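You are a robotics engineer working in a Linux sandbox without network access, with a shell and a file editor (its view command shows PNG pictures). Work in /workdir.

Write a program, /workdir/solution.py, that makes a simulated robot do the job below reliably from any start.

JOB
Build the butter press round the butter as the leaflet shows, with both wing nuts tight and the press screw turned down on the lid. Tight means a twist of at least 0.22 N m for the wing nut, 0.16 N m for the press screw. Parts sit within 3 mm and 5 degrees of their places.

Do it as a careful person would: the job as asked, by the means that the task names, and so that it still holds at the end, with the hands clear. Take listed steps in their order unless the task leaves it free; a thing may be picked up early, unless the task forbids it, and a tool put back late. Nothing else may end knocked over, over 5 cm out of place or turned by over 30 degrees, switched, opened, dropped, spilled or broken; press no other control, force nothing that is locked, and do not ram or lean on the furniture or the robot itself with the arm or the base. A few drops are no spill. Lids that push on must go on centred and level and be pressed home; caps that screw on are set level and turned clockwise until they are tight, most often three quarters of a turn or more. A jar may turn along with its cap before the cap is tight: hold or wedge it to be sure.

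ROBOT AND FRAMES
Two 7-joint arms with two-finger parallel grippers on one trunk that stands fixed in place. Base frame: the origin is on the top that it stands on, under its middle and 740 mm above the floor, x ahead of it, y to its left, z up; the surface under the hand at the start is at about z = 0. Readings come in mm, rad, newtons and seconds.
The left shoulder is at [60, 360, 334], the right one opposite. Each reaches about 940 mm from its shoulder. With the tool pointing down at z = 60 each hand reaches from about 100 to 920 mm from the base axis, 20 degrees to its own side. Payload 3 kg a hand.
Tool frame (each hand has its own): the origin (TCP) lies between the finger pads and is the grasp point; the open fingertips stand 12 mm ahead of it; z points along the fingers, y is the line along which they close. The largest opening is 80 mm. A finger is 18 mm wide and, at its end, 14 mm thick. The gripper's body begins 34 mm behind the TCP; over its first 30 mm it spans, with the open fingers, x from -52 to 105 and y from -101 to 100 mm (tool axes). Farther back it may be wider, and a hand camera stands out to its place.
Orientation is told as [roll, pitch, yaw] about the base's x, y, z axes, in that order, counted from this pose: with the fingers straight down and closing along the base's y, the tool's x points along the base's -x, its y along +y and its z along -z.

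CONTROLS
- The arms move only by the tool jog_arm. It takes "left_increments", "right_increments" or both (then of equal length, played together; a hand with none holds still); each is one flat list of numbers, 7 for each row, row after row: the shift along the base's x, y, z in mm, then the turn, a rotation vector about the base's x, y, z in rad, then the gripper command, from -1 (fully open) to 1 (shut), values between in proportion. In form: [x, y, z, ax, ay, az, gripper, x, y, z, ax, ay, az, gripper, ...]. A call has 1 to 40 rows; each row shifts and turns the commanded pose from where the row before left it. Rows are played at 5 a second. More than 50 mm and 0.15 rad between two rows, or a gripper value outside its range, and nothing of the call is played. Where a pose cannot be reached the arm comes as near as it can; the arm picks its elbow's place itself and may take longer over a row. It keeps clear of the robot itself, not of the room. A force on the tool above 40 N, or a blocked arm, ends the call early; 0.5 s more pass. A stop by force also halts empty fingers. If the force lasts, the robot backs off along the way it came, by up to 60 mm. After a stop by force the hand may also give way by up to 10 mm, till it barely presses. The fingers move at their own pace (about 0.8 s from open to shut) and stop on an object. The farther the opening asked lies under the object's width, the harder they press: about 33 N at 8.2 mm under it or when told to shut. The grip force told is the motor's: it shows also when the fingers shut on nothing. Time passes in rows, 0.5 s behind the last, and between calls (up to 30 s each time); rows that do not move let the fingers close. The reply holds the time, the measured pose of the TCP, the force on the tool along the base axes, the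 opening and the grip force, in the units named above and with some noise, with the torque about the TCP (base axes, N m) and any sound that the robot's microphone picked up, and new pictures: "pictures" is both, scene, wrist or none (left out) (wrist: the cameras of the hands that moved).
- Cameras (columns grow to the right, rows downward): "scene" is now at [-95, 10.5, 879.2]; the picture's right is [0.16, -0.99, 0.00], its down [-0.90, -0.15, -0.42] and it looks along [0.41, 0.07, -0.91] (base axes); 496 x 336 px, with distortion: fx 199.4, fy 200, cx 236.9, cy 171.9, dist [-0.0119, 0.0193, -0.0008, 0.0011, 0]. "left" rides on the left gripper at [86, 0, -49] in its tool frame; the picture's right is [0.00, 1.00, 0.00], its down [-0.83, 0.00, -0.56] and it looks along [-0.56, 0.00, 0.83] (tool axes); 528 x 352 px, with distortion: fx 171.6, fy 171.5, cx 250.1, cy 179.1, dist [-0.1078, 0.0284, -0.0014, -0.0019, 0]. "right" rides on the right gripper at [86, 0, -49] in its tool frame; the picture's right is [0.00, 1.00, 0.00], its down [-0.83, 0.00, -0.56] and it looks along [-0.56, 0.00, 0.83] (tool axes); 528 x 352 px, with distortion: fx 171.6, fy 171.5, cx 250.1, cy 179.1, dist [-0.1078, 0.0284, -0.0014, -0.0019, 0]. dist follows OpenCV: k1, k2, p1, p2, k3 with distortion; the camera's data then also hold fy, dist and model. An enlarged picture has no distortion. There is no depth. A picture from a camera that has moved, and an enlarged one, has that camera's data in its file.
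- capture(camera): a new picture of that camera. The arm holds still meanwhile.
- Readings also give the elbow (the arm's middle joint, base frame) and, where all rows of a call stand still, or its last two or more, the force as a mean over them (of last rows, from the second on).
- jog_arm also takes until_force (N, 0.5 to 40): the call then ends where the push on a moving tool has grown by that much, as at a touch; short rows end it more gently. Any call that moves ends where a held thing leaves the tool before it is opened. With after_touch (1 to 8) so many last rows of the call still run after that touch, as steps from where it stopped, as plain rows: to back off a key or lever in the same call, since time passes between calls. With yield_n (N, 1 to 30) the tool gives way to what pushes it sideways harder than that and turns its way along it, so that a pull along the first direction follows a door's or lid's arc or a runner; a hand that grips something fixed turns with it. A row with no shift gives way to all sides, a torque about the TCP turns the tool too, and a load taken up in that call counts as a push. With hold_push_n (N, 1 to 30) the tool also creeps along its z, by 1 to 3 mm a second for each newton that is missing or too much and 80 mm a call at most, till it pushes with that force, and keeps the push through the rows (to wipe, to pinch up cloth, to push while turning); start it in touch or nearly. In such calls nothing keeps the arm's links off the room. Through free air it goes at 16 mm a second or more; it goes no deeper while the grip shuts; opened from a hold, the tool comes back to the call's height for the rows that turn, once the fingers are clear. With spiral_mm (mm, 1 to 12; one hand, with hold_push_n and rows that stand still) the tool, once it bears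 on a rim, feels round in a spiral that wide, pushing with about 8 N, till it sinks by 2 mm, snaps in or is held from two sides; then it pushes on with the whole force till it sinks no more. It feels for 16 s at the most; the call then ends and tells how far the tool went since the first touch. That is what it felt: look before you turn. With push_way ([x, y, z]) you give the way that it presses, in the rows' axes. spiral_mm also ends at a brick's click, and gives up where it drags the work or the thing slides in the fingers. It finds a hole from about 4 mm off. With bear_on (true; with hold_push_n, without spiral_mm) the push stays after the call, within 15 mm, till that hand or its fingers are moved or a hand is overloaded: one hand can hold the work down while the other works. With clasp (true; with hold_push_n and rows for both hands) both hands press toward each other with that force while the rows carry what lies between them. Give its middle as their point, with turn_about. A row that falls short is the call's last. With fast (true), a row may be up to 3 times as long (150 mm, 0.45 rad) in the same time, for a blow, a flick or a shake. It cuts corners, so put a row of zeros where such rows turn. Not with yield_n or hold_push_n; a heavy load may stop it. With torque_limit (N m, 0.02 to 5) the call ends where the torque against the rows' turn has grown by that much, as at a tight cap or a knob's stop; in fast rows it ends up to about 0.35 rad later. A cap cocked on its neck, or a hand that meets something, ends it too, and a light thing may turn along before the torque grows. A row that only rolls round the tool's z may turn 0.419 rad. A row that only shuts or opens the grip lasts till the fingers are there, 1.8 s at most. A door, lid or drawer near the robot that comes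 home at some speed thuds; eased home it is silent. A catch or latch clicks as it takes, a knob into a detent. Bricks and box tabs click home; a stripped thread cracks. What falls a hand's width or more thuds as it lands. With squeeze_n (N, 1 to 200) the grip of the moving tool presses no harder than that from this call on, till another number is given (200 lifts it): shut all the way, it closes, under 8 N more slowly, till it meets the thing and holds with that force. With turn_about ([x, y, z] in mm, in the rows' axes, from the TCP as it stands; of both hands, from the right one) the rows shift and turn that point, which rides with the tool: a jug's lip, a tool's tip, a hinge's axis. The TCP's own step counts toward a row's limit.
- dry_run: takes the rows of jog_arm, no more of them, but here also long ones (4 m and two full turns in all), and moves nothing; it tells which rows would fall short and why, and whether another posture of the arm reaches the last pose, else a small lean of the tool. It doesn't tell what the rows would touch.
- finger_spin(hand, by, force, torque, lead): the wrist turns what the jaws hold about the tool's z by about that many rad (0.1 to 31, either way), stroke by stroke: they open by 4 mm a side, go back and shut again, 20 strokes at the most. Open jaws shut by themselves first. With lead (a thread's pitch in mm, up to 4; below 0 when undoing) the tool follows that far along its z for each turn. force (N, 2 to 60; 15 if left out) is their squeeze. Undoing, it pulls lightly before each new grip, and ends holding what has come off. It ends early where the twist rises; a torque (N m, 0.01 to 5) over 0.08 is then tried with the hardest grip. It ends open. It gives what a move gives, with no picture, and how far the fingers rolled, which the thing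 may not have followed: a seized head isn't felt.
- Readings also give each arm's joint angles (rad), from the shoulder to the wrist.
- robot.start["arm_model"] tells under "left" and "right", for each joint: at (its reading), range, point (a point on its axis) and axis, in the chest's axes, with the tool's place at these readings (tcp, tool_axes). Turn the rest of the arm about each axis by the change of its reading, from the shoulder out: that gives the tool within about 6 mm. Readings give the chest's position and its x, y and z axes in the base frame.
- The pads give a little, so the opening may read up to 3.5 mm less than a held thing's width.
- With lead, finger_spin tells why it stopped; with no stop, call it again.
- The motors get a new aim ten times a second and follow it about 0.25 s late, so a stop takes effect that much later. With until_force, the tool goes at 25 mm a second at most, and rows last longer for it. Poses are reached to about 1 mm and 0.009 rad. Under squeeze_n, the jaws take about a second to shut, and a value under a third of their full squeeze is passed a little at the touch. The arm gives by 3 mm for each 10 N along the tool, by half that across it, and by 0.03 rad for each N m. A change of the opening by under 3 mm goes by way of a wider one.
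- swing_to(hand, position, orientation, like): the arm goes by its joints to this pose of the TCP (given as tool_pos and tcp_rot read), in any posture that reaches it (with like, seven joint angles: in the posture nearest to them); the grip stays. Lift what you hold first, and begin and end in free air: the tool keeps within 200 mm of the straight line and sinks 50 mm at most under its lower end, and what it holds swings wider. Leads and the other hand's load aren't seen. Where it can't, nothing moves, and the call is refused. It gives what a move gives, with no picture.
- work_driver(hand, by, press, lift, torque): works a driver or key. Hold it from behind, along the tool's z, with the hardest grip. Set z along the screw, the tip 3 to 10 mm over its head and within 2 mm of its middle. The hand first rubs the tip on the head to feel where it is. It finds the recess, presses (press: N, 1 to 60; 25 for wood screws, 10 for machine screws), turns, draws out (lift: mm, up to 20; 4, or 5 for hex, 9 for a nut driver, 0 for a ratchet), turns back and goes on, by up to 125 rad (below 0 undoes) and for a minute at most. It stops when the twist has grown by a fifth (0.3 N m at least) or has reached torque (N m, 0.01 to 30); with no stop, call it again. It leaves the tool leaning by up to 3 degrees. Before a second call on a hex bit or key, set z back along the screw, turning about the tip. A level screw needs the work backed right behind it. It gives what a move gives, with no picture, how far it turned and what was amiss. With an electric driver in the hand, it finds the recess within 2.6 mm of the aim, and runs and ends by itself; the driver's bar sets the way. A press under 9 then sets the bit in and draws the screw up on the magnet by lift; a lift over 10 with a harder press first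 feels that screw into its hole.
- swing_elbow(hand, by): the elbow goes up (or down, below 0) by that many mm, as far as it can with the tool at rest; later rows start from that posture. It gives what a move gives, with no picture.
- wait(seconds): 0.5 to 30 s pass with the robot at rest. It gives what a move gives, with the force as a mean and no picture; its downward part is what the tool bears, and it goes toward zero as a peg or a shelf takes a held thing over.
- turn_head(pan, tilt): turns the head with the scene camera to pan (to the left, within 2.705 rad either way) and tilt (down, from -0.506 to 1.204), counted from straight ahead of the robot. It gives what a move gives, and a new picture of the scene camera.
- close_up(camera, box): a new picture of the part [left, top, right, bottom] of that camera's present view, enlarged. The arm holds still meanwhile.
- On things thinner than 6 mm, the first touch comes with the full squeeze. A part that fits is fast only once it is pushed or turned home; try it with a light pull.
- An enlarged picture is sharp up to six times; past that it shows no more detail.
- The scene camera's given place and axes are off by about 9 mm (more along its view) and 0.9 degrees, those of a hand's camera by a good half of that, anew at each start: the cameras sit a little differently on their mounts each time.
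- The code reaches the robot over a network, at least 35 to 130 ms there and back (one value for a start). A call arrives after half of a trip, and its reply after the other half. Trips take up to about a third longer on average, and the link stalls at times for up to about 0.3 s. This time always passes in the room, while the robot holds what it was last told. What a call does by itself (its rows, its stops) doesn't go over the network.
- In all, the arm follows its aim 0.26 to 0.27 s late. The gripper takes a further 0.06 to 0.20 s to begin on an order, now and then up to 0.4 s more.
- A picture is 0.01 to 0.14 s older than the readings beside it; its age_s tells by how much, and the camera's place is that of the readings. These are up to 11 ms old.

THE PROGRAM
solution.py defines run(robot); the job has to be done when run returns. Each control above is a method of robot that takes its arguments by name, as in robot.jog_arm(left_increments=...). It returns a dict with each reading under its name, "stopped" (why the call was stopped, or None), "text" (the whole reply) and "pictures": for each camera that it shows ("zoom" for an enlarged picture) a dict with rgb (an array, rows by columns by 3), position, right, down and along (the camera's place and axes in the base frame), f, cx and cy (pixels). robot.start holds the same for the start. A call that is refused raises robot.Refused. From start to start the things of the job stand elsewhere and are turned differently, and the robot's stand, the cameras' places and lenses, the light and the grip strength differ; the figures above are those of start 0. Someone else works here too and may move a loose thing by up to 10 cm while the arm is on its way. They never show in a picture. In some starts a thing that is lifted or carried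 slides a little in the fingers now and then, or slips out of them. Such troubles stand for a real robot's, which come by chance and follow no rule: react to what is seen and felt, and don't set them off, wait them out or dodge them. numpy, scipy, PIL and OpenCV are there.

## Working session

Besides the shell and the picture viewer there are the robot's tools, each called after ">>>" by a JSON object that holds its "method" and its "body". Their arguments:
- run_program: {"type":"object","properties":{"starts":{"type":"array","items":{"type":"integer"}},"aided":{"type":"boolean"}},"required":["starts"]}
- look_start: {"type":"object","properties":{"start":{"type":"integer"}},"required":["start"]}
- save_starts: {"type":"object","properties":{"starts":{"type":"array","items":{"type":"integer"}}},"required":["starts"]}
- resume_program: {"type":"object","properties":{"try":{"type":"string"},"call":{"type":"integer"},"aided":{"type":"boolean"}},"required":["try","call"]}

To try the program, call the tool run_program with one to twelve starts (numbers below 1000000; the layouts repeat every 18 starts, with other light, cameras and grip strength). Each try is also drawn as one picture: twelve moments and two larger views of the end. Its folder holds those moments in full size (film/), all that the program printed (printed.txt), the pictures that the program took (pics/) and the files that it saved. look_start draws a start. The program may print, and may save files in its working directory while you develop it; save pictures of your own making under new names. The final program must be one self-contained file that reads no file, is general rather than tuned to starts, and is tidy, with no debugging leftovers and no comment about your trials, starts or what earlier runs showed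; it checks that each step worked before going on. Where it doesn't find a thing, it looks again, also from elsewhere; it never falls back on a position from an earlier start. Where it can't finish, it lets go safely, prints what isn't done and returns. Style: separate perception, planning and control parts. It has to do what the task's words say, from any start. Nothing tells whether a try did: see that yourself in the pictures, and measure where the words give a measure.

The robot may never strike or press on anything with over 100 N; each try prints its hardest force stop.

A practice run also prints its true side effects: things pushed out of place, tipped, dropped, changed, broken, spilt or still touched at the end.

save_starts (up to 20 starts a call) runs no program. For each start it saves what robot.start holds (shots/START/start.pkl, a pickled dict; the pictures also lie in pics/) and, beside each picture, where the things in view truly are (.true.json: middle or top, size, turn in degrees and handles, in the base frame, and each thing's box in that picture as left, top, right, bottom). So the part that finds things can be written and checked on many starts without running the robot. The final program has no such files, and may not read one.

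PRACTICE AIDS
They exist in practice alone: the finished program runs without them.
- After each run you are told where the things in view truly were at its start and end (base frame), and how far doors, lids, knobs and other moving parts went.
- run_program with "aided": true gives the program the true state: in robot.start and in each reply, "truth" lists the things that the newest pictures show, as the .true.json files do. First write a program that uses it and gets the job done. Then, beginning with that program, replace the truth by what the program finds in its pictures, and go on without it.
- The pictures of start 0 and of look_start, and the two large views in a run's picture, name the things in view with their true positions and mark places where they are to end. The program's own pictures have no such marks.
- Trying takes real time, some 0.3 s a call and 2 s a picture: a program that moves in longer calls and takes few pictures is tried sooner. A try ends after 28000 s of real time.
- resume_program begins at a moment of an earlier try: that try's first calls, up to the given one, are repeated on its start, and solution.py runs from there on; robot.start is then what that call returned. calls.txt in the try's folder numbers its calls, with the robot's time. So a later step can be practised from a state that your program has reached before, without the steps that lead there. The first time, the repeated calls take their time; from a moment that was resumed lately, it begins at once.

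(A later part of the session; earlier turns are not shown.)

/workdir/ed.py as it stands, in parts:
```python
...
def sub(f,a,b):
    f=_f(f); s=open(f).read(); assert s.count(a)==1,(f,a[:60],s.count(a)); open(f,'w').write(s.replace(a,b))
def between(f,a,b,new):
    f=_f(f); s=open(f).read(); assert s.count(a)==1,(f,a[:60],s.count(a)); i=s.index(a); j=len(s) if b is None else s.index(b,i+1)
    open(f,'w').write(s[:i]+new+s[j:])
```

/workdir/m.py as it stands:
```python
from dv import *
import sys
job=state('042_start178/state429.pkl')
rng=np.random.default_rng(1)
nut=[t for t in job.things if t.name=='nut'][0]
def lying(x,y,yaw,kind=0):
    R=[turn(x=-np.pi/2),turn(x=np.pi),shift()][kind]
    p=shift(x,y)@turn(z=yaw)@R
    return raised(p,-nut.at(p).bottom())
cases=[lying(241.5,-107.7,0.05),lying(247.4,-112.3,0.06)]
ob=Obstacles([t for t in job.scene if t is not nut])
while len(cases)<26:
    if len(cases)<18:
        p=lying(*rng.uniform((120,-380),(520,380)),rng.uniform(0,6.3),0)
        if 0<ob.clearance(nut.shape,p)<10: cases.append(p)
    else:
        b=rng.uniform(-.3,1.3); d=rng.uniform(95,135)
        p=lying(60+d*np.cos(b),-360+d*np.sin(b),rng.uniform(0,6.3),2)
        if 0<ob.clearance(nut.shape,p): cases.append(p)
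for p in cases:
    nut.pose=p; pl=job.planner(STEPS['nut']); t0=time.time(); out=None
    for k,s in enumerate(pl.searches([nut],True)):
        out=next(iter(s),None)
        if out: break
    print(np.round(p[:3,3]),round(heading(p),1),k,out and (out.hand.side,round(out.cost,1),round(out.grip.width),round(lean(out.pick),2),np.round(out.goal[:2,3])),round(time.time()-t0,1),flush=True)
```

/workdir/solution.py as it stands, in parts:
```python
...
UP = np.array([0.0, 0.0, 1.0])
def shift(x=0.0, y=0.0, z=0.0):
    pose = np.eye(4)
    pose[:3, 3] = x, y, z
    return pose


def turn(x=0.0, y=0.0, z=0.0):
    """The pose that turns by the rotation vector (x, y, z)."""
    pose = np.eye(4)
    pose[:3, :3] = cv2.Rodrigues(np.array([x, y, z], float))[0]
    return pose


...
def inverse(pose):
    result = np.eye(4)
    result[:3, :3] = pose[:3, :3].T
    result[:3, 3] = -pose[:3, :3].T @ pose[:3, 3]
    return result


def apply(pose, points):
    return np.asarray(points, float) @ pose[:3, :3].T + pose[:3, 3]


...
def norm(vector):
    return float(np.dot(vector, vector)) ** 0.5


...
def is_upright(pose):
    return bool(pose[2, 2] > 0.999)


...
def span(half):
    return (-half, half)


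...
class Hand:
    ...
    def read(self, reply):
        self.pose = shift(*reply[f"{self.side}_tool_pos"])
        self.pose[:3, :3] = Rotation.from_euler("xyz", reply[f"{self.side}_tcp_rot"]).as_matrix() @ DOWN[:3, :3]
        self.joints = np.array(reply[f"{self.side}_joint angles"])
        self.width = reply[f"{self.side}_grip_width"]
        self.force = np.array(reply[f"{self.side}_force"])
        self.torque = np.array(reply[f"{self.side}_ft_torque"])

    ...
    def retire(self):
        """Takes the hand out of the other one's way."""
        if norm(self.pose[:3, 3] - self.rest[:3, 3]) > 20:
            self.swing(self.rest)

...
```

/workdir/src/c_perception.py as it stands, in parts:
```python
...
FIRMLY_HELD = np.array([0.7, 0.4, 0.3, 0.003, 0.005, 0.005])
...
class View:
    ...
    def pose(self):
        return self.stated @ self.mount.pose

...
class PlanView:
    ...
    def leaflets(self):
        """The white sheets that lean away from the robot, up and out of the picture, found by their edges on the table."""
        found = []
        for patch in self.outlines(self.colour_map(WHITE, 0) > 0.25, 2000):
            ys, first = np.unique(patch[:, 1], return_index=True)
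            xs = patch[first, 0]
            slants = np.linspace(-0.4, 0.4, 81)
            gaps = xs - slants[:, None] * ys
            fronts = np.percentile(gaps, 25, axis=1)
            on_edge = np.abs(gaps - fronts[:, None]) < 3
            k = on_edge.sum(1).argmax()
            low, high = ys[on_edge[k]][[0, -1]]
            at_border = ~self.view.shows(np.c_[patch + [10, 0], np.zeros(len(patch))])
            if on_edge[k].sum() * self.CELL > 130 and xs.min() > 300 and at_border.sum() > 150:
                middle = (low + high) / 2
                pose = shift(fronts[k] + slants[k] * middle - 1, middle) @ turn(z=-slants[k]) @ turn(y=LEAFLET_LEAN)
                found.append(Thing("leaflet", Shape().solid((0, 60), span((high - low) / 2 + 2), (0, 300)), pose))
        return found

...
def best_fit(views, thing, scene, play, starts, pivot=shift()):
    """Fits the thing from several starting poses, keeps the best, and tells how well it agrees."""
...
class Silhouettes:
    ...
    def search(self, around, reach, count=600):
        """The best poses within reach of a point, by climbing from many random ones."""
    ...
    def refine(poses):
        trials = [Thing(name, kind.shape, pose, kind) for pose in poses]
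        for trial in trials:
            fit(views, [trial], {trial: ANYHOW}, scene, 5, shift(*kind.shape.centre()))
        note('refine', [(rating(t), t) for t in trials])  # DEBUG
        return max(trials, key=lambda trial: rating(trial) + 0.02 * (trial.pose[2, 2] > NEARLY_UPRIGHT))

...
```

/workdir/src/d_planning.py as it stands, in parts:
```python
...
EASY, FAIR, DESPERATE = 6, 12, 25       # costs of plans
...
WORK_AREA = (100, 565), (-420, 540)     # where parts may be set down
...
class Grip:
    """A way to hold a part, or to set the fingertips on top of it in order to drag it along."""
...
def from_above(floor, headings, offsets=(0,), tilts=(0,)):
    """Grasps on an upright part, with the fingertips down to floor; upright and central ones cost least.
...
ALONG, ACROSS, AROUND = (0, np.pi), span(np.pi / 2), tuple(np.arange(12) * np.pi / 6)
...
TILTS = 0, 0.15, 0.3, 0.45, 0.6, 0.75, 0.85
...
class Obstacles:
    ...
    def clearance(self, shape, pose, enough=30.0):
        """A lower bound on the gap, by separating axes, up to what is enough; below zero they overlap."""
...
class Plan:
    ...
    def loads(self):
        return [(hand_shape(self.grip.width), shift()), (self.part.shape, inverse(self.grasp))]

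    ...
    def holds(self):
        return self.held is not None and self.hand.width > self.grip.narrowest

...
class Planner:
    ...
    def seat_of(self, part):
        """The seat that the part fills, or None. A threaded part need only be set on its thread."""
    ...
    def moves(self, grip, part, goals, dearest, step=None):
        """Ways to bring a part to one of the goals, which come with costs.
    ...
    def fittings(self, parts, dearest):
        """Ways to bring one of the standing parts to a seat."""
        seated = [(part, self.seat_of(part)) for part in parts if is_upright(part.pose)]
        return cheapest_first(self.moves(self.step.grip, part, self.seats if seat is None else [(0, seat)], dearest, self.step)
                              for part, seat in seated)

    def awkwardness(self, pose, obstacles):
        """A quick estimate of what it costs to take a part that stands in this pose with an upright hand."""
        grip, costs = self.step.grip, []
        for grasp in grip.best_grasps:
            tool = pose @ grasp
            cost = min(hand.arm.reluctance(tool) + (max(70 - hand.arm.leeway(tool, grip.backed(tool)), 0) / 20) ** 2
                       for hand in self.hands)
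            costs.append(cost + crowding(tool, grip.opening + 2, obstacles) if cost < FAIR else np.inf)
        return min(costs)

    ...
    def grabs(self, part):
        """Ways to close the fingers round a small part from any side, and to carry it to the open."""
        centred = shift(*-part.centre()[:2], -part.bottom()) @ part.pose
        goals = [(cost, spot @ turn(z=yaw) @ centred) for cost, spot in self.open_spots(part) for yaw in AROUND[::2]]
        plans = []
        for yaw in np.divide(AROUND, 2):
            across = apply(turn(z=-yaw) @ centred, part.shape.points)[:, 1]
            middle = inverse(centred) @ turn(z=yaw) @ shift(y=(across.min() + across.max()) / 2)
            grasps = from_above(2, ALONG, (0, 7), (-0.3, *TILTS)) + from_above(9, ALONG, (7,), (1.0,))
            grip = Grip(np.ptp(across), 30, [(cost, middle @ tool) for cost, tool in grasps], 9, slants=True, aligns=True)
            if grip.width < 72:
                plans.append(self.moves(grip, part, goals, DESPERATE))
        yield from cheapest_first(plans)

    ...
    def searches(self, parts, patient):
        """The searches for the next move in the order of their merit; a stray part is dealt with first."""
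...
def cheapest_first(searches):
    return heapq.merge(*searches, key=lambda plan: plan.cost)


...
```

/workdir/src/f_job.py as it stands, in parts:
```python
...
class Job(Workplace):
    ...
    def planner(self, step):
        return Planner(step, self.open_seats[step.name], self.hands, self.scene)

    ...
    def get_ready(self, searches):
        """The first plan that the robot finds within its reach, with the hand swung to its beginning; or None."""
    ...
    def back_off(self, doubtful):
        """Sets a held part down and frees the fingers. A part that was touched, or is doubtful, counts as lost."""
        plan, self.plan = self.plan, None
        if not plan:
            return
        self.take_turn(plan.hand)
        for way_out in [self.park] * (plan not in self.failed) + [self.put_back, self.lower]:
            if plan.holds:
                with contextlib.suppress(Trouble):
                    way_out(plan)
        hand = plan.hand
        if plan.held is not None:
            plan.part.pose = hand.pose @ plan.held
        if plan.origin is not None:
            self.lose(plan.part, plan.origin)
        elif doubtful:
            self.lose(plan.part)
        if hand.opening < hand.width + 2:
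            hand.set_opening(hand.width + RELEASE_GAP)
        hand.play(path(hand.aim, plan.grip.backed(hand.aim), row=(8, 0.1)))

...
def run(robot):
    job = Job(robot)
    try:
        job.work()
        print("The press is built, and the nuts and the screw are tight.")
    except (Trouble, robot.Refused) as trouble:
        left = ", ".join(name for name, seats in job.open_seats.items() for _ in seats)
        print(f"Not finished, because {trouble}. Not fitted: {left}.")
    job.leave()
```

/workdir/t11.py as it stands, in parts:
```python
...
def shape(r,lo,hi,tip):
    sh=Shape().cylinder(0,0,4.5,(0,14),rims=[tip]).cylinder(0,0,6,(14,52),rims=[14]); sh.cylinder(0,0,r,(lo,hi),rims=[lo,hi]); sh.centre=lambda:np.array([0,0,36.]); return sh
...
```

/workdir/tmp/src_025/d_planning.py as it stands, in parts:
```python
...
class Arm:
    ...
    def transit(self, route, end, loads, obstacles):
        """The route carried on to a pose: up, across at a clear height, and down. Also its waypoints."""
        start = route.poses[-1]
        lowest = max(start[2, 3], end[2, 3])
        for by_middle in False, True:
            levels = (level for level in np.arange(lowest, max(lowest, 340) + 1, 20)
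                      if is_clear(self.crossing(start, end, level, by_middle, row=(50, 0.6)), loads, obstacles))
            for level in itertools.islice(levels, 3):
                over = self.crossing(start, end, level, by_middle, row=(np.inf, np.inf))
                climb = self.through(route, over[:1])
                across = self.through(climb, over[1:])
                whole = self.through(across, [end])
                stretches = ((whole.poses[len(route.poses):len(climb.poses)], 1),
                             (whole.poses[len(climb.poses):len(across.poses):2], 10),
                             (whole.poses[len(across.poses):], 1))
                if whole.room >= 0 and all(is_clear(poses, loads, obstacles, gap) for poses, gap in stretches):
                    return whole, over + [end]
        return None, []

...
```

```bash
cd /workdir && cat src/a_geometry.py; sed -n 1,174p src/c_perception.py
```

```text
"""Builds the butter press round the butter, step by step as its leaflet shows.

Lengths are in mm, angles in rad, and poses are 4 x 4 matrices in the base frame.
The file has five parts: geometry, the kit, perception, planning and control,
and at the end the job itself.
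"""
import contextlib
import copy
import functools
import heapq
import itertools
from dataclasses import dataclass, field, replace

import cv2
import numpy as np
from scipy.spatial.distance import cdist
from scipy.spatial.transform import Rotation
from scipy.stats import qmc

# ======================================================================================
# Geometry
# ======================================================================================

UP = np.array([0.0, 0.0, 1.0])


def shift(x=0.0, y=0.0, z=0.0):
    pose = np.eye(4)
    pose[:3, 3] = x, y, z
    return pose


def turn(x=0.0, y=0.0, z=0.0):
    """The pose that turns by the rotation vector (x, y, z)."""
    pose = np.eye(4)
    pose[:3, :3] = cv2.Rodrigues(np.array([x, y, z], float))[0]
    return pose


def turn_about(point, angle):
    """The pose that turns about an upright axis through a point."""
    return shift(*point) @ turn(z=angle) @ shift(*-point)


def righting(direction):
    """The smallest turn that makes a direction point up."""
    return turn(*Rotation.align_vectors([UP], [direction])[0].as_rotvec())


def inverse(pose):
    result = np.eye(4)
    result[:3, :3] = pose[:3, :3].T
    result[:3, 3] = -pose[:3, :3].T @ pose[:3, 3]
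    return result


def apply(pose, points):
    return np.asarray(points, float) @ pose[:3, :3].T + pose[:3, 3]


def rotation_vector(pose):
    rotation = pose[:3, :3]
    axis = (rotation - rotation.T)[[2, 0, 1], [1, 2, 0]]
    angle = np.arctan2(norm(axis), rotation.trace() - 1)
    return Rotation.from_matrix(rotation).as_rotvec() if angle > 3 else axis * angle / (norm(axis) + 1e-15)


def difference(start, end):
    """Shift and rotation vector, in base axes, that lead from one pose to another."""
    return np.r_[end[:3, 3] - start[:3, 3], rotation_vector(end[:3, :3] @ start[:3, :3].T)]


def advance(pose, step):
    """The opposite of difference."""
    result = turn(*step[3:]) @ pose
    result[:3, 3] = pose[:3, 3] + step[:3]
    return result


def heading(pose):
    return float(np.arctan2(pose[1, 0], pose[0, 0]))


def wrap(angle):
    return (angle + np.pi) % (2 * np.pi) - np.pi


def unit(vectors):
    return vectors / (np.linalg.norm(vectors, axis=-1, keepdims=True) + 1e-12)


def cross(first, second):
    return first[..., [1, 2, 0]] * second[..., [2, 0, 1]] - first[..., [2, 0, 1]] * second[..., [1, 2, 0]]


def norm(vector):
    return float(np.dot(vector, vector)) ** 0.5


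def lean(pose):
    """How far a pose's z is from upright."""
    return float(np.arccos(min(abs(pose[2, 2]), 1)))


def is_upright(pose):
    return bool(pose[2, 2] > 0.999)


def levelled(pose, height):
    return shift(*pose[:2, 3], height) @ turn(z=heading(pose))


DOWN = np.diag([-1.0, 1.0, -1.0, 1.0])       # the tool at roll, pitch and yaw of zero


class Shape:
    """A rigid thing: solid boxes and upright cylinders, and the edges a camera can follow."""

    SPACING = 3.0

    def __init__(self):
        self.boxes, self.cylinders = [], []
        self.points, self.tangents = np.zeros((0, 3)), np.zeros((0, 3))

    def _add_edge(self, points, tangents):
        self.points = np.vstack([self.points, points])
        self.tangents = np.vstack([self.tangents, unit(tangents)])

    def line(self, start, end):
        start, span = np.array(start, float), np.subtract(end, start)
        count = int(np.clip(norm(span) / self.SPACING, 3, 24))
        steps = np.linspace(0, 1, count + 2)[1:-1, None]
        self._add_edge(start + steps * span, np.tile(span, (count, 1)))
        return self

    def chain(self, corners):
        for start, end in zip(corners, corners[1:]):
            self.line(start, end)
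        return self

    def loop(self, corners):
        return self.chain(corners + corners[:1])

    def rectangle(self, x, y, z):
        return self.loop([(x[0], y[0], z), (x[1], y[0], z), (x[1], y[1], z), (x[0], y[1], z)])

    def circle(self, x, y, z, radius):
        angles = np.linspace(0, 2 * np.pi, int(np.clip(4 * radius, 18, 40)), endpoint=False)
        outward = np.c_[np.cos(angles), np.sin(angles), 0 * angles]
        self._add_edge([x, y, z] + radius * outward, np.cross(UP, outward))
        return self

    def solid(self, x, y, z):
        self.boxes.append(np.sort(np.array([x, y, z], float), axis=1).T)
        return self

    def box(self, x, y, z, chamfer=0.0):
        """A solid box with its edges; the lower ones may be chamfered."""
        waist = z[0] + 1.5 * chamfer
        self.solid(x, y, (waist, z[1])).rectangle(x, y, z[1]).rectangle(x, y, waist)
        for corner in itertools.product(x, y):
            self.line((*corner, waist), (*corner, z[1]))
        if chamfer:
            foot = [(low + chamfer, high - chamfer) for low, high in (x, y)]
            self.solid(*foot, z).rectangle(*foot, z[0])
            for outer, inner in zip(itertools.product(x, y), itertools.product(*foot)):
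                self.line((*outer, waist), (*inner, z[0]))
        return self

    def cylinder(self, x, y, radius, z, rims=()):
        self.cylinders.append((x, y, radius, *z))
        for height in rims:
            self.circle(x, y, height, radius)
        return self

    def joined(self, other, pose):
        """This shape together with another that stands upright in it."""
        whole = Shape()
        corners = (apply(pose, list(itertools.product(*box.T))) for box in other.boxes)
        whole.boxes = self.boxes + [np.array([points.min(0), points.max(0)]) for points in corners]
        whole.cylinders = self.cylinders + [(*apply(pose, [x, y, 0])[:2], radius, low + pose[2, 3], high + pose[2, 3])
                                            for x, y, radius, low, high in other.cylinders]
        whole._add_edge(self.points, self.tangents)
        whole._add_edge(apply(pose, other.points), other.tangents @ pose[:3, :3].T)
        return whole

    def hull_boxes(self):
        """Lower and upper corners of boxes that hold all the solids."""
        rounds = [[(x - r, y - r, low), (x + r, y + r, high)] for x, y, r, low, high in self.cylinders]
        return np.array(self.boxes + rounds, float)

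    def corners(self):
        boxes = self.hull_boxes()
        return np.array(list(itertools.product(*zip(boxes[:, 0].min(0), boxes[:, 1].max(0)))))

    def centre(self):
        return self.corners().mean(0)

    def holds(self, points):
        """Which of the points lie within a solid."""
        inside = [((points > low) & (points < high)).all(1) for low, high in self.boxes]
        inside += [(np.hypot(*(points[:, :2] - [x, y]).T) < radius) & (points[:, 2] > low) & (points[:, 2] < high)
                   for x, y, radius, low, high in self.cylinders]
        return np.any(inside, axis=0)

    def skin(self, count):
        """Points spread evenly over the surface, and the outward directions there."""
        corners = self.corners()
        points = qmc.scale(qmc.Halton(3, seed=0).random(60 * count), corners[0] - 1, corners[-1] + 1)
        normals = np.transpose([1.0 * self.holds(points - step) - self.holds(points + step) for step in np.eye(3)])
        chosen = np.flatnonzero(normals.any(1))[:count]
        return points[chosen], normals[chosen]

    def edges_from(self, eye):
        """Points and tangents of all edges, with the cylinders' outlines as seen from eye."""
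        points, tangents = [self.points], [self.tangents]
        for x, y, radius, low, high in self.cylinders:
            distance = np.hypot(eye[0] - x, eye[1] - y)
            if distance > radius:
                heights = np.linspace(low, high, int(np.clip((high - low) / 2.5, 4, 14)) + 2)[1:-1]
                toward = np.arctan2(eye[1] - y, eye[0] - x)
                for angle in toward + np.array([-1, 1]) * np.arccos(radius / distance):
                    foot = [x + radius * np.cos(angle), y + radius * np.sin(angle), 0]
                    points.append(foot + heights[:, None] * UP)
                    tangents.append(np.tile(UP, (len(heights), 1)))
        return np.vstack(points), np.vstack(tangents)

    def blocks(self, eye, points, shrink=0.2):
        """Which of the straight ways from eye to the points pass through a solid."""
        way = points - eye
        way[np.abs(way) < 1e-9] = 1e-9
        blocked = np.zeros(len(points), bool)
        for low, high in self.boxes:
            a, b = (low + shrink - eye) / way, (high - shrink - eye) / way
            blocked |= np.minimum(a, b).max(1).clip(min=0) < np.maximum(a, b).min(1).clip(max=1)
        for x, y, radius, low, high in self.cylinders:
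            offset = eye[:2] - [x, y]
            square = (way[:, :2] ** 2).sum(1)
            middle = -way[:, :2] @ offset / square
            half = middle ** 2 - (offset @ offset - (radius - shrink) ** 2) / square
            half = np.sqrt(half.clip(min=0))
            a, b = (low + shrink - eye[2]) / way[:, 2], (high - shrink - eye[2]) / way[:, 2]
            enter = np.maximum(middle - half, np.minimum(a, b)).clip(min=0)
            blocked |= enter < np.minimum(middle + half, np.maximum(a, b)).clip(max=1)
        return blocked


def span(half):
    return (-half, half)


# ======================================================================================
# Perception
# ======================================================================================

# How far a fit may shift and turn a standing thing, and, in the tool's axes, a held one.
ON_TABLE = np.array([8, 8, 0, 0, 0, 0.15])
ANYHOW = np.array([6, 6, 6, 0.15, 0.15, 0.15])
FIRMLY_HELD = np.array([0.7, 0.4, 0.3, 0.003, 0.005, 0.005])
LOOSELY_HELD = np.array([0.4, 0.4, 3, 0.003, 0.07, 0.005])
SEATED = np.array([3, 3, 3, 0.05, 0.05, 0.05])
IN_GROOVE = np.array([1, 1, 0, 0.02, 0, 0])
NEARLY_UPRIGHT = np.cos(0.1)


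class View:
    """An undistorted picture; mount corrects the camera's stated pose."""

    def __init__(self, picture, mount, fingers=()):
        self.image = cv2.GaussianBlur(picture["rgb"].astype(np.float32), (0, 0), 0.8)
        self.focal = picture["f"]
        self.middle = np.array([picture["cx"], picture["cy"]]) - 0.5
        self.stated = shift(*picture["position"])
        axes = np.array([picture["right"], picture["down"], picture["along"]]).T
        self.stated[:3, :3] = Rotation.from_matrix(axes).as_matrix()
        self.mount, self.fingers = mount, list(fingers)

    @property
    def pose(self):
        return self.stated @ self.mount.pose

    @property
    def eye(self):
        return self.pose[:3, 3]

    def project(self, points):
        local = apply(inverse(self.pose), points)
        return local[..., :2] / local[..., 2:].clip(min=1) * self.focal + self.middle

    def shows(self, points, scene=(), border=4):
        """Which points lie in the picture with nothing in front of them."""
        pixels = self.project(points)
        shown = ((pixels > border) & (pixels < np.array(self.image.shape[1::-1]) - 1 - border)).all(1)
        for things, shrink in (scene, 0.2), (self.fingers, -1.5):
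            for thing in things:
                local = inverse(thing.pose)
                shown[shown] = ~thing.shape.blocks(apply(local, self.eye), apply(local, points[shown]), shrink)
        return shown

    def cover(self, things, margin):
        """A mask of the pixels that the things cover."""
        mask = np.zeros(self.image.shape[:2], np.float32)
        for thing in things:
            for low, high in thing.shape.hull_boxes():
                pixels = self.project(apply(thing.pose, list(itertools.product(*zip(low - margin, high + margin)))))
                cv2.fillConvexPoly(mask, cv2.convexHull(pixels.clip(-1e4, 1e4).round().astype(np.int32)), 1)
        return mask

    def colours(self):
        """Redness, blueness and brightness of each pixel against the mat, which is the least red thing.

        With them come those of a pixel that is overexposed to pure white.
        """
        red, green, blue = np.log(self.image + 8).transpose(2, 0, 1)
        colours = np.dstack([red - green, blue - green, green])
        mat = np.median(colours[red - green < np.percentile(red - green, 40)], axis=0)
        return colours - mat, [0, 0, np.log(255 + 8)] - mat

    def likeness(self, colour):
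        """How like a colour each pixel is, from 0 to 1, given that the camera clips what is too bright."""
        (mean, spread), (colours, white) = colour, self.colours
        excess = max(mean[2] - white[2], 0)
        errors = colours - [mean[0], min(mean[1] + excess, max(mean[1], white[1])), mean[2] - excess]
        errors[..., 0] = np.maximum(errors[..., 0], colours[..., 0] + colours[..., 2] - white[0] - white[2])
        return np.exp(-0.5 * ((errors / spread) ** 2).sum(-1)).astype(np.float32)


def sample(image, pixels):
    pixels = (pixels if pixels.ndim > 2 else pixels[None]).astype(np.float32)
    return cv2.remap(image, pixels, None, cv2.INTER_LINEAR, borderMode=cv2.BORDER_REPLICATE)


class EdgeMatch:
    """The visible edge points of a thing, and the edges that a view shows across each of them."""

    def __init__(self, view, thing, scene, reach):
        self.view, self.thing = view, thing
        points, tangents = thing.shape.edges_from(apply(inverse(thing.pose), view.eye))
        shown = view.shows(apply(thing.pose, points), [thing] + [other for other in scene if other is not thing])
        self.points = points[shown]
        self.pixels = view.project(apply(thing.pose, self.points))
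        along = unit(view.project(apply(thing.pose, self.points + 0.1 * tangents[shown])) - self.pixels)
        rays = unit(self.points - apply(inverse(thing.pose), view.eye))
        self.lengths = np.linalg.norm(np.cross(rays, tangents[shown]), axis=1)      # 0 for an edge seen end-on
        self.normals = along[:, ::-1] * [1, -1]
        self.scale = view.focal / max(norm(thing.centre() - view.eye), 70)      # pixels to a mm
        self.blur = np.hypot(0.6, 0.3 * self.scale)
        if len(self.points):
            self._search(along, min(reach * self.scale, 40) + 3 * self.blur + 2)

    def _search(self, along, reach):
        steps = np.arange(-np.ceil(reach), np.ceil(reach) + 0.1, 0.5)
        across = self.pixels[:, None] + steps[:, None] * self.normals[:, None]
        profile = np.mean([sample(self.view.image, across + k * along[:, None]) for k in (-2, 0, 2)], axis=0)
        slope = np.linalg.norm(profile[:, 2:] - profile[:, :-2], axis=2)
        before, peak, after = slope[:, :-2], slope[:, 1:-1], slope[:, 2:]
        level = profile[:, 2:-2].mean(2)
        contrast = (peak / (0.035 * np.minimum(level, 5 * (255 - level)) + 2.5)) ** 2     # edges fade toward pure white
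        self.strengths = contrast / (1 + contrast) * ((peak > before) & (peak >= after))
        self.offsets = steps[2:-2] + 0.25 * (before - after) / np.minimum(before - 2 * peak + after, -1e-6)

    def errors(self, spread):
        """For each point the way to its likeliest edge, in pixels, and how well that edge agrees."""
        moved = self.view.project(apply(self.thing.pose, self.points)) - self.pixels
        gaps = self.offsets - (moved * self.normals).sum(1)[:, None]
        agreement = self.strengths * np.exp(-0.5 * (gaps / spread) ** 2)
        best = np.arange(len(gaps)), agreement.argmax(1)
        return gaps[best], agreement[best]

    def jacobian(self, frame):
        """How the points move across their edges when they are shifted and turned in a frame."""
        points, camera = apply(self.thing.pose, self.points), self.view.pose
        local = apply(inverse(camera), points)
        depthwise = -(self.normals * local[:, :2]).sum(1) / local[:, 2]
        pull = np.c_[self.normals, depthwise] * (self.view.focal / local[:, 2:]) @ camera[:3, :3].T
        return np.c_[pull @ frame[:3, :3], np.cross(points - frame[:3, 3], pull) @ frame[:3, :3]]


def match_edges(views, things, scene, reach):
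    matches = [EdgeMatch(view, thing, scene, reach) for view in views for thing in things]
    return [match for match in matches if len(match.points) >= 8]


def agreement(views, thing, scene):
    """How well the views show the thing's edges where its pose puts them, from 0 to 1."""
    matches = match_edges(views, [thing], scene, 0)
    return sum(m.errors(1.3 * m.blur)[1] @ m.lengths for m in matches) / (sum(m.lengths.sum() for m in matches) + 1e-6)


def support(views, thing, scene):
    """Unlike agreement, this grows with the number of edges that are seen to fit."""
    matches = match_edges(views, [thing], scene, 0)
    return sum((m.errors(1.3 * m.blur)[1] - 0.4) @ m.lengths for m in matches) / len(views) / len(thing.shape.points)


def fit(views, things, loose, scene, reach=4.0, pivot=shift()):
    """Lays the things' edges on those in the views by changing the poses in loose.

    loose maps things and camera mounts to the shifts and turns that they are allowed about
    the pivot, a frame in their own axes. reach is how far, in mm, the edges may be off.
    """
    slots = {item: slice(6 * k, 6 * k + 6) for k, item in enumerate(loose)}
    stiffness = 1 / np.concatenate(list(loose.values())).clip(min=1e-6) ** 2
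    change = np.zeros(len(stiffness))
    for off in np.geomspace(reach, 0.2, 3 + int(reach > 3) + int(reach > 8)):
        matches = match_edges(views, things, scene, 1.5 * off)
        for narrowing in 0.9, 0.7, 0.5, 0.4:
            normal, pull = np.diag(stiffness), -stiffness * change
            for match in matches:
                spread = np.hypot(1.3 * match.blur, narrowing * off * match.scale)
                gaps, weights = match.errors(spread)
                rows = np.zeros((len(gaps), len(change)))
                if match.thing in slots:
                    rows[:, slots[match.thing]] = match.jacobian(match.thing.pose @ pivot)
                if match.view.mount in slots:
                    rows[:, slots[match.view.mount]] = -match.jacobian(match.view.pose @ pivot)
                weighted = rows.T * weights * match.lengths / (2 * spread) ** 2
                normal, pull = normal + weighted @ rows, pull + weighted @ gaps
            step = np.linalg.solve(normal, pull)
            change += step
            for item, slot in slots.items():
                item.pose = item.pose @ pivot @ advance(shift(), step[slot]) @ inverse(pivot)
```

```bash
cd /workdir && sed -n 395,530p src/c_perception.py; cat build.py
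```

```text
def evidence(view, kind, scene, margin=0.5):
    """How much each pixel's colour speaks for a thing of this kind and against all that is known, from -1 to 1."""
    def tint(palette):
        return np.max([likeness((mean, (*spread[:2], 1.5 * spread[2]))) for mean, spread in palette], axis=0)

    likeness = functools.cache(view.likeness)
    own, rival = tint(kind.colours), likeness(MAT) + 0.08
    for thing in scene:
        rival = np.maximum(rival, view.cover([thing], margin) * (tint(thing.kind.colours) if thing.kind else own))
    return (own - rival) / (own + rival) * np.pad(1 - view.cover(view.fingers, 1)[1:-1, 1:-1], 1)


class Silhouettes:
    """Searches views for the pose in which a thing covers most pixels of its colours, and fewest others."""

    def __init__(self, views, kind, scene):
        self.views, self.kind = views, kind
        self.maps = self.sharp = [evidence(view, kind, scene) for view in views]
        points, self.normals = kind.shape.skin(160)
        self.points = points - kind.shape.centre()

    def blur(self, width, point):
        self.maps = [cv2.GaussianBlur(image, (0, 0), width * view.focal / norm(view.eye - point))
                     for image, view in zip(self.sharp, self.views)]

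    def scores(self, centres, turns):
        points = centres[:, None] + self.points @ turns.transpose(0, 2, 1)
        total = points[..., 2].min(1).clip(max=0) / 20      # it cannot sink into the table
        for view, image in zip(self.views, self.maps):
            facing = (np.einsum("nij,ni->nj", turns, unit(view.eye - centres)) @ self.normals.T).clip(min=0)
            total += 4 * (facing * sample(image, view.project(points))).mean(1) / len(self.views)
        return total

    def search(self, around, reach, count=600):
        """The best poses within reach of a point, by climbing from many random ones."""
        random, size = np.random.default_rng(0), np.linalg.norm(self.points, axis=1).max()
        self.blur(size / 6, around)
        centres = around + random.uniform(-reach, reach, (20, count, 3))
        centres[..., 2] = np.abs(centres[..., 2])
        hull = sum(sample(image, view.project(centres)) for view, image in zip(self.views, self.maps))
        centres = centres[hull.argmax(0), np.arange(count)]
        turns = Rotation.random(count, random_state=0).as_matrix()
        for step in 0.4, 0.2, 0.1, 0.05, 0.025:
            self.blur(max(step * size / 4, 0.5), around)
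            scores = self.scores(centres, turns)
            for _ in range(25):
                moves = random.normal(0, step, (len(scores), 6)) * (random.random((len(scores), 6)) < 0.5)
                trial = centres + moves[:, :3] * size / 2, Rotation.from_rotvec(moves[:, 3:]).as_matrix() @ turns
                gains = (self.scores(*trial) - scores).clip(min=0)
                centres[gains > 0], turns[gains > 0], scores = trial[0][gains > 0], trial[1][gains > 0], scores + gains
            features = np.c_[centres / size, turns.reshape(-1, 9) / 2]
            outdone = ((cdist(features, features) < 0.25) & (scores[:, None] < scores)).any(1)
            best = np.argsort(outdone - scores)[:len(scores) // 2]
            centres, turns = centres[best], turns[best]
        poses = np.tile(np.eye(4), (len(turns), 1, 1))
        poses[:, :3, :3], poses[:, :3, 3] = turns, centres - turns @ self.kind.shape.centre()
        return list(poses)

    def score(self, thing):
        return float(self.scores(thing.centre()[None], thing.pose[None, :3, :3])[0])


def look_alikes(kind):
    """The turns about its middle after which a thing fills much the same box, one for each way up."""
    size, middle, found = np.ptp(kind.shape.corners(), axis=0), shift(*kind.shape.centre()), []
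    for vector in Rotation.create_group("O").as_rotvec():
        pose = turn(*vector)
        twin = kind.period < 4 and any(np.allclose(pose[:, 2], other[:, 2]) for other in found)
        if np.allclose(np.abs(pose[:3, :3]) @ size, size, rtol=0.22) and not twin:
            found.append(pose)
    return [middle @ pose @ inverse(middle) for pose in found]


def buried(thing, scene):
    """The greatest share of a thing that lies within one of the others."""
    points, normals = thing.shape.skin(60)
    points = apply(thing.pose, points - 2 * normals)
    return max(other.shape.holds(apply(inverse(other.pose), points)).mean() for other in scene)


def tidied(thing):
    """A round thing turned till its y is level, and one that nearly stands stood quite upright."""
    up = thing.pose[2, :3]
    if up[2] > NEARLY_UPRIGHT:
        x, y, height = thing.centre() - thing.shape.centre()
        height = min(0, thing.kind.foot, height, key=lambda level: 2.5 if level == height else abs(level - height))
        return thing.at(shift(x, y, height) @ turn(z=heading(thing.pose)))
    return thing if thing.kind.period else thing.at(thing.pose @ turn(z=np.arctan2(up[1], up[0])))


def locate(views, name, scene, around, hints):
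    """A thing of this kind that lies anyhow near a point, or None. The hints are poses that it may well have."""
    def rating(thing):
        return support(views, thing, scene) + 0.15 * silhouettes.score(thing) - max(buried(thing, scene) - 0.45, 0)

    def refine(poses):
        trials = [Thing(name, kind.shape, pose, kind) for pose in poses]
        for trial in trials:
            fit(views, [trial], {trial: ANYHOW}, scene, 5, shift(*kind.shape.centre()))
        note('refine', [(rating(t), t) for t in trials])  # DEBUG
        return max(trials, key=lambda trial: rating(trial) + 0.02 * (trial.pose[2, 2] > NEARLY_UPRIGHT))

    kind = KINDS[name]
    silhouettes = Silhouettes(views, kind, scene)
    best = refine(silhouettes.search(around, 65)[:12] + [pose for pose in hints if norm(pose[:2, 3] - around[:2]) < 110])
    best = refine([best.pose @ flip for flip in look_alikes(kind)])
    note('locate', rating(best), agreement(views, best, scene), best, best.pose[2, :3], *views)  # DEBUG
    return tidied(best) if rating(best) > 0.085 and agreement(views, best, scene) > 0.4 else None


def landing(start, end, scene):
    """The first point of a straight way at which a small part would rest on a thing of the kit; else the way's end."""
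    way = np.linspace(start, end, 150)
    rests = np.any([thing.shape.holds(apply(inverse(thing.pose), way - 10 * UP)) for thing in scene if thing.kind], axis=0)
    return way[rests.argmax() if rests.any() else -1]


def suspects(plans, name, scene, likely):
    """Points at which the views show unexplained patches of a thing's colours; first those near a likely point."""
    kind, rated, points = replace(KINDS[name], trim=()), [], []
    sizes = np.ptp(kind.shape.hull_boxes(), axis=1)
    usual = (sizes * np.roll(sizes, 1, axis=1)).sum() / 2       # the mean area of its silhouette
    for plan in plans:
        for patch in plan.outlines(plan.redraw(evidence(plan.view, kind, scene, 3), 14) > 0.3, usual / 12):
            point = landing(plan.view.eye, np.r_[patch.mean(0), 14], scene)
            area = len(patch) * (plan.CELL * (plan.view.eye - point)[2] / (plan.view.eye[2] - 14)) ** 2
            rated.append((abs(np.log(area / usual)) + min(norm((point - other)[:2]) for other in likely) / 130, point))
    for cost, point in sorted(rated, key=lambda pair: pair[0]):
        if cost < 4.5 and all(norm(point - other) > 45 for other in points):
            note('  suspect', cost, point)  # DEBUG
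            points.append(point)
    return points
import glob,sys,re
def text(files): return ''.join(open(f).read() for f in files)
src=text(sorted(glob.glob('/workdir/src/[a-y]_*.py')))
dev=open('/workdir/dev.py').read()
open('/workdir/lib.py','w').write(src+dev+'\ndef note(*a): pass\n')
if len(sys.argv)>1:
    if sys.argv[1]=='final': out=''.join(l for l in src.splitlines(True) if not l.rstrip().endswith('# DEBUG'))
    else:
        out=src+dev
        if len(sys.argv)>2 and sys.argv[2]!='-': out=out.replace('RESUME = None','RESUME = %r'%('/workdir/runs/'+sys.argv[2]))
        out+=text(sys.argv[3:])
    open('/workdir/solution.py','w').write(out)
```

```bash
cd /workdir && cat > tmp/e.py <<'E'
from ed import *
f='src/f_job.py'
sub(f,'''    except (Trouble, robot.Refused) as trouble:
''','''    except Exception as trouble:        # whatever went wrong, the hands must let go
''')
sub(f,'''        with contextlib.suppress(Trouble):
            self.back_off(doubtful=False)
        for hand in self.hands:
            with contextlib.suppress(Trouble):
                hand.retire()
''','''        for action in functools.partial(self.back_off, doubtful=False), self.left.retire, self.right.retire:
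            try:
                action()
            except Exception as trouble:
                print(f"Trouble on leaving: {trouble}.")
''')
sub(f,'''        print(f"Not finished, because {trouble}. Not fitted: {left}.")
''','''        print(f"Not finished: {trouble}. Not fitted: {left}.")
        import traceback; traceback.print_exc()  # DEBUG
''')
f='src/c_perception.py'
sub(f,'''        """The white sheets that lean away from the robot, up and out of the picture, found by their edges on the table."""''','''        """The white sheets that lean away from the robot and out of the picture, found by their lower edges."""''')
E
PYTHONPATH=. python tmp/e.py; python build.py final; awk 'length>120' solution.py | wc -l;  awk 'length>120 {print FILENAME":"FNR": "length}' solution.py | tr '\n' ' '; python -m pyflakes solution.py 2>&1 | head; grep -n "DEBUG\|note(\|checkpoint\|open(" solution.py; wc solution.py; python - <<'E'
import re,collections
s=open('/workdir/solution.py').read()
names=re.findall(r'def (\w+)',s)+re.findall(r'^([A-Z_]+) =',s,re.M)+re.findall(r'self\.(\w+)\s*=',s)
words=collections.Counter(re.findall(r'\w+',s))
print([n for n in set(names) if words[n]<2])
E
```

```text
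14
solution.py:695: 121 solution.py:747: 124 solution.py:761: 121 solution.py:772: 121 solution.py:935: 121 solution.py:943: 123 solution.py:1288: 122 solution.py:1319: 121 solution.py:1513: 127 solution.py:1533: 121 solution.py:1587: 124 solution.py:1624: 122 solution.py:2033: 123 solution.py:2330: 126 
python3.13: No module named pyflakes
  2432  14704 123744 solution.py
['run']
```

```bash
cd /workdir && awk 'length>120 && !/DEBUG/ {print FILENAME":"FNR": "$0}' src/*.py
```

```text
src/c_perception.py:256:         count, labels = cv2.connectedComponents(cv2.morphologyEx(mask.astype(np.uint8), cv2.MORPH_OPEN, np.ones((2, 2))))
src/c_perception.py:308:     starts = [thing.pose @ pivot @ shift(x, y) @ turn(z=yaw) @ inverse(pivot) for x in steps for y in steps for yaw in yaws]
src/c_perception.py:322:     firm = best_fit(views, part, others, FIRMLY_HELD + spin, [tool @ shift(x) @ held for x in (0, -1, 1)], inverse(held))
src/c_perception.py:334:     cocked = [part.pose @ shift(z=5) @ middle @ turn(*across * rise / size.max()) @ inverse(middle) for rise in span(10)]
src/c_perception.py:500:     best = refine(silhouettes.search(around, 65)[:12] + [pose for pose in hints if norm(pose[:2, 3] - around[:2]) < 110])
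src/c_perception.py:509:     rests = np.any([thing.shape.holds(apply(inverse(thing.pose), way - 10 * UP)) for thing in scene if thing.kind], axis=0)
src/d_planning.py:328:         """Waypoints from the ready pose: above all things, where the hand looks, and straight from backed to the pose."""
src/d_planning.py:359:         lowest, pocket = max(start[2, 3], end[2, 3]), min(obstacles.clearance(loads[1][0], start @ loads[1][1]) - 0.5, 1)
src/d_planning.py:553:         return cheapest_first(self.moves(self.step.grip, part, self.seats if seat is None else [(0, seat)], dearest, self.step)
src/d_planning.py:573:             grid = itertools.product(*(np.arange(*ends, 24) for ends in WORK_AREA), (0, -0.2, 0.2, -0.8, 0.8, -1.6, 1.6))
src/d_planning.py:627:         """The ways to rest a part so that it needs so many more turns: what of it points up, goals, and the step if any."""
src/d_planning.py:664:             grip = Grip(np.ptp(across), 30, [(cost, middle @ tool) for cost, tool in grasps], 9, slants=True, aligns=True)
src/f_job.py:160:         hints = former + [self.press.pose @ seat for seat in self.open_seats[name]] + ([standing.pose] if standing else [])
src/f_job.py:474:                 plan = self.get_ready([planner.fittings(seated, DESPERATE)] if seated else planner.searches(parts, moves < 3))
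```

```bash
cd /workdir && cat > tmp/e.py <<'E'
from ed import *
f='src/c_perception.py'
sub(f,'''        count, labels = cv2.connectedComponents(cv2.morphologyEx(mask.astype(np.uint8), cv2.MORPH_OPEN, np.ones((2, 2))))
''','''        mask = cv2.morphologyEx(mask.astype(np.uint8), cv2.MORPH_OPEN, np.ones((2, 2)))
        count, labels = cv2.connectedComponents(mask)
''')
sub(f,'''    starts = [thing.pose @ pivot @ shift(x, y) @ turn(z=yaw) @ inverse(pivot) for x in steps for y in steps for yaw in yaws]
''','''    starts = [thing.pose @ pivot @ shift(x, y) @ turn(z=yaw) @ inverse(pivot)
              for x, y, yaw in itertools.product(steps, steps, yaws)]
''')
sub(f,'''    firm = best_fit(views, part, others, FIRMLY_HELD + spin, [tool @ shift(x) @ held for x in (0, -1, 1)], inverse(held))
''','''    as_gripped = [tool @ shift(x) @ held for x in (0, -1, 1)]
    firm = best_fit(views, part, others, FIRMLY_HELD + spin, as_gripped, inverse(held))
''')
sub(f,'''    cocked = [part.pose @ shift(z=5) @ middle @ turn(*across * rise / size.max()) @ inverse(middle) for rise in span(10)]
''','''    cocked = [part.pose @ shift(z=5) @ middle @ turn(*across * rise / size.max()) @ inverse(middle)
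              for rise in span(10)]
''')
sub(f,'''    best = refine(silhouettes.search(around, 65)[:12] + [pose for pose in hints if norm(pose[:2, 3] - around[:2]) < 110])
''','''    hints = [pose for pose in hints if norm(pose[:2, 3] - around[:2]) < 110]
    best = refine(silhouettes.search(around, 65)[:12] + hints)
''')
sub(f,'''    way = np.linspace(start, end, 150)
    rests = np.any([thing.shape.holds(apply(inverse(thing.pose), way - 10 * UP)) for thing in scene if thing.kind], axis=0)
''','''    way, kit = np.linspace(start, end, 150), [thing for thing in scene if thing.kind]
    rests = np.any([thing.shape.holds(apply(inverse(thing.pose), way - 10 * UP)) for thing in kit], axis=0)
''')
f='src/d_planning.py'
sub(f,'''Waypoints from the ready pose: above all things, where the hand looks, and straight from backed to the pose.''','''Waypoints from the ready pose: above all things, where the hand looks, and from backed to the pose.''')
sub(f,'''        lowest, pocket = max(start[2, 3], end[2, 3]), min(obstacles.clearance(loads[1][0], start @ loads[1][1]) - 0.5, 1)
''','''        lowest = max(start[2, 3], end[2, 3])
        pocket = min(obstacles.clearance(loads[1][0], start @ loads[1][1]) - 0.5, 1)
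''')
between(f,'''        seated = [(part, self.seat_of(part)) for part in parts if is_upright(part.pose)]
''','''
    def awkwardness''','''        seated = [(part, self.seat_of(part)) for part in parts if is_upright(part.pose)]
        goals = [(part, self.seats if seat is None else [(0, seat)]) for part, seat in seated]
        return cheapest_first(self.moves(self.step.grip, part, seats, dearest, self.step) for part, seats in goals)
''')
sub(f,'''            grid = itertools.product(*(np.arange(*ends, 24) for ends in WORK_AREA), (0, -0.2, 0.2, -0.8, 0.8, -1.6, 1.6))
''','''            yaws = 0, -0.2, 0.2, -0.8, 0.8, -1.6, 1.6
            grid = itertools.product(*(np.arange(*ends, 24) for ends in WORK_AREA), yaws)
''')
sub(f,'''The ways to rest a part so that it needs so many more turns: what of it points up, goals, and the step if any.''','''The ways to rest a part so that it needs so many more turns: what points up, goals, and the step if any.''')
sub(f,'''            grasps = from_above(2, ALONG, (0, 7), (-0.3, *TILTS)) + from_above(9, ALONG, (7,), (1.0,))
            grip = Grip(np.ptp(across), 30, [(cost, middle @ tool) for cost, tool in grasps], 9, slants=True, aligns=True)
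''','''            grasps = [(cost, middle @ tool) for cost, tool in tools]
            grip = Grip(np.ptp(across), 30, grasps, gap=9, slants=True, aligns=True)
''')
sub(f,'''        plans = []
        for yaw in np.divide(AROUND, 2):
''','''        plans, tools = [], from_above(2, ALONG, (0, 7), (-0.3, *TILTS)) + from_above(9, ALONG, (7,), (1.0,))
        for yaw in np.divide(AROUND, 2):
''')
f='src/f_job.py'
sub(f,'''        hints = former + [self.press.pose @ seat for seat in self.open_seats[name]] + ([standing.pose] if standing else [])
''','''        hints = former + [self.press.pose @ seat for seat in self.open_seats[name]]
        hints += [standing.pose] if standing else []
''')
sub(f,'''                plan = self.get_ready([planner.fittings(seated, DESPERATE)] if seated else planner.searches(parts, moves < 3))
''','''                searches = [planner.fittings(seated, DESPERATE)] if seated else planner.searches(parts, moves < 3)
                plan = self.get_ready(searches)
''')
E
PYTHONPATH=. python tmp/e.py; sed -n '/def fittings/,/def awkwardness/p' src/d_planning.py; python build.py final; awk 'length>120' solution.py | wc -l; ./py m.py | head -5; cp -r src tmp/src_1750; cp solution.py tmp/final_A.py
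```

```text
    def fittings(self, parts, dearest):
        """Ways to bring one of the standing parts to a seat."""
        seated = [(part, self.seat_of(part)) for part in parts if is_upright(part.pose)]
        goals = [(part, self.seats if seat is None else [(0, seat)]) for part, seat in seated]
        return cheapest_first(self.moves(self.step.grip, part, seats, dearest, self.step) for part, seats in goals)

    def awkwardness(self, pose, obstacles):
0
[ 242. -108.    9.] 0.1 4 ('right', np.float64(6.8), 31, 0.0, array([ 321., -191.])) 1.1
[ 247. -112.    9.] 0.1 4 ('right', np.float64(6.8), 31, 0.0, array([ 321., -191.])) 1.3
[145. 107.   9.] -0.9 4 ('right', np.float64(8.7), 40, 0.0, array([ 321., -191.])) 2.1
[130. 132.   9.] -0.5 4 ('right', np.float64(9.7), 33, 0.15, array([255., 270.])) 8.9
[419. -43.   9.] 1.3 3 ('right', np.float64(12.7), 41, 0.4, array([ 350., -266.])) 1.2
Traceback (most recent call last):
  File "/workdir/m.py", line 25, in <module>
    print(np.round(p[:3,3]),round(heading(p),1),k,out and (out.hand.side,round(out.cost,1),round(out.grip.width),round(lean(out.pick),2),np.round(out.goal[:2,3])),round(time.time()-t0,1),flush=True)
    ~~~~~^^^^^^^^^^^^^^^^^^^^^^^^^^^^^^^^^^^^^^^^^^^^^^^^^^^^^^^^^^^^^^^^^^^^^^^^^^^^^^^^^^^^^^^^^^^^^^^^^^^^^^^^^^^^^^^^^^^^^^^^^^^^^^^^^^^^^^^^^^^^^^^^^^^^^^^^^^^^^^^^^^^^^^^^^^^^^^^^^^^^^^^^^^^^^
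BrokenPipeError: [Errno 32] Broken pipe
Exception ignored on flushing sys.stdout:
BrokenPipeError: [Errno 32] Broken pipe
```

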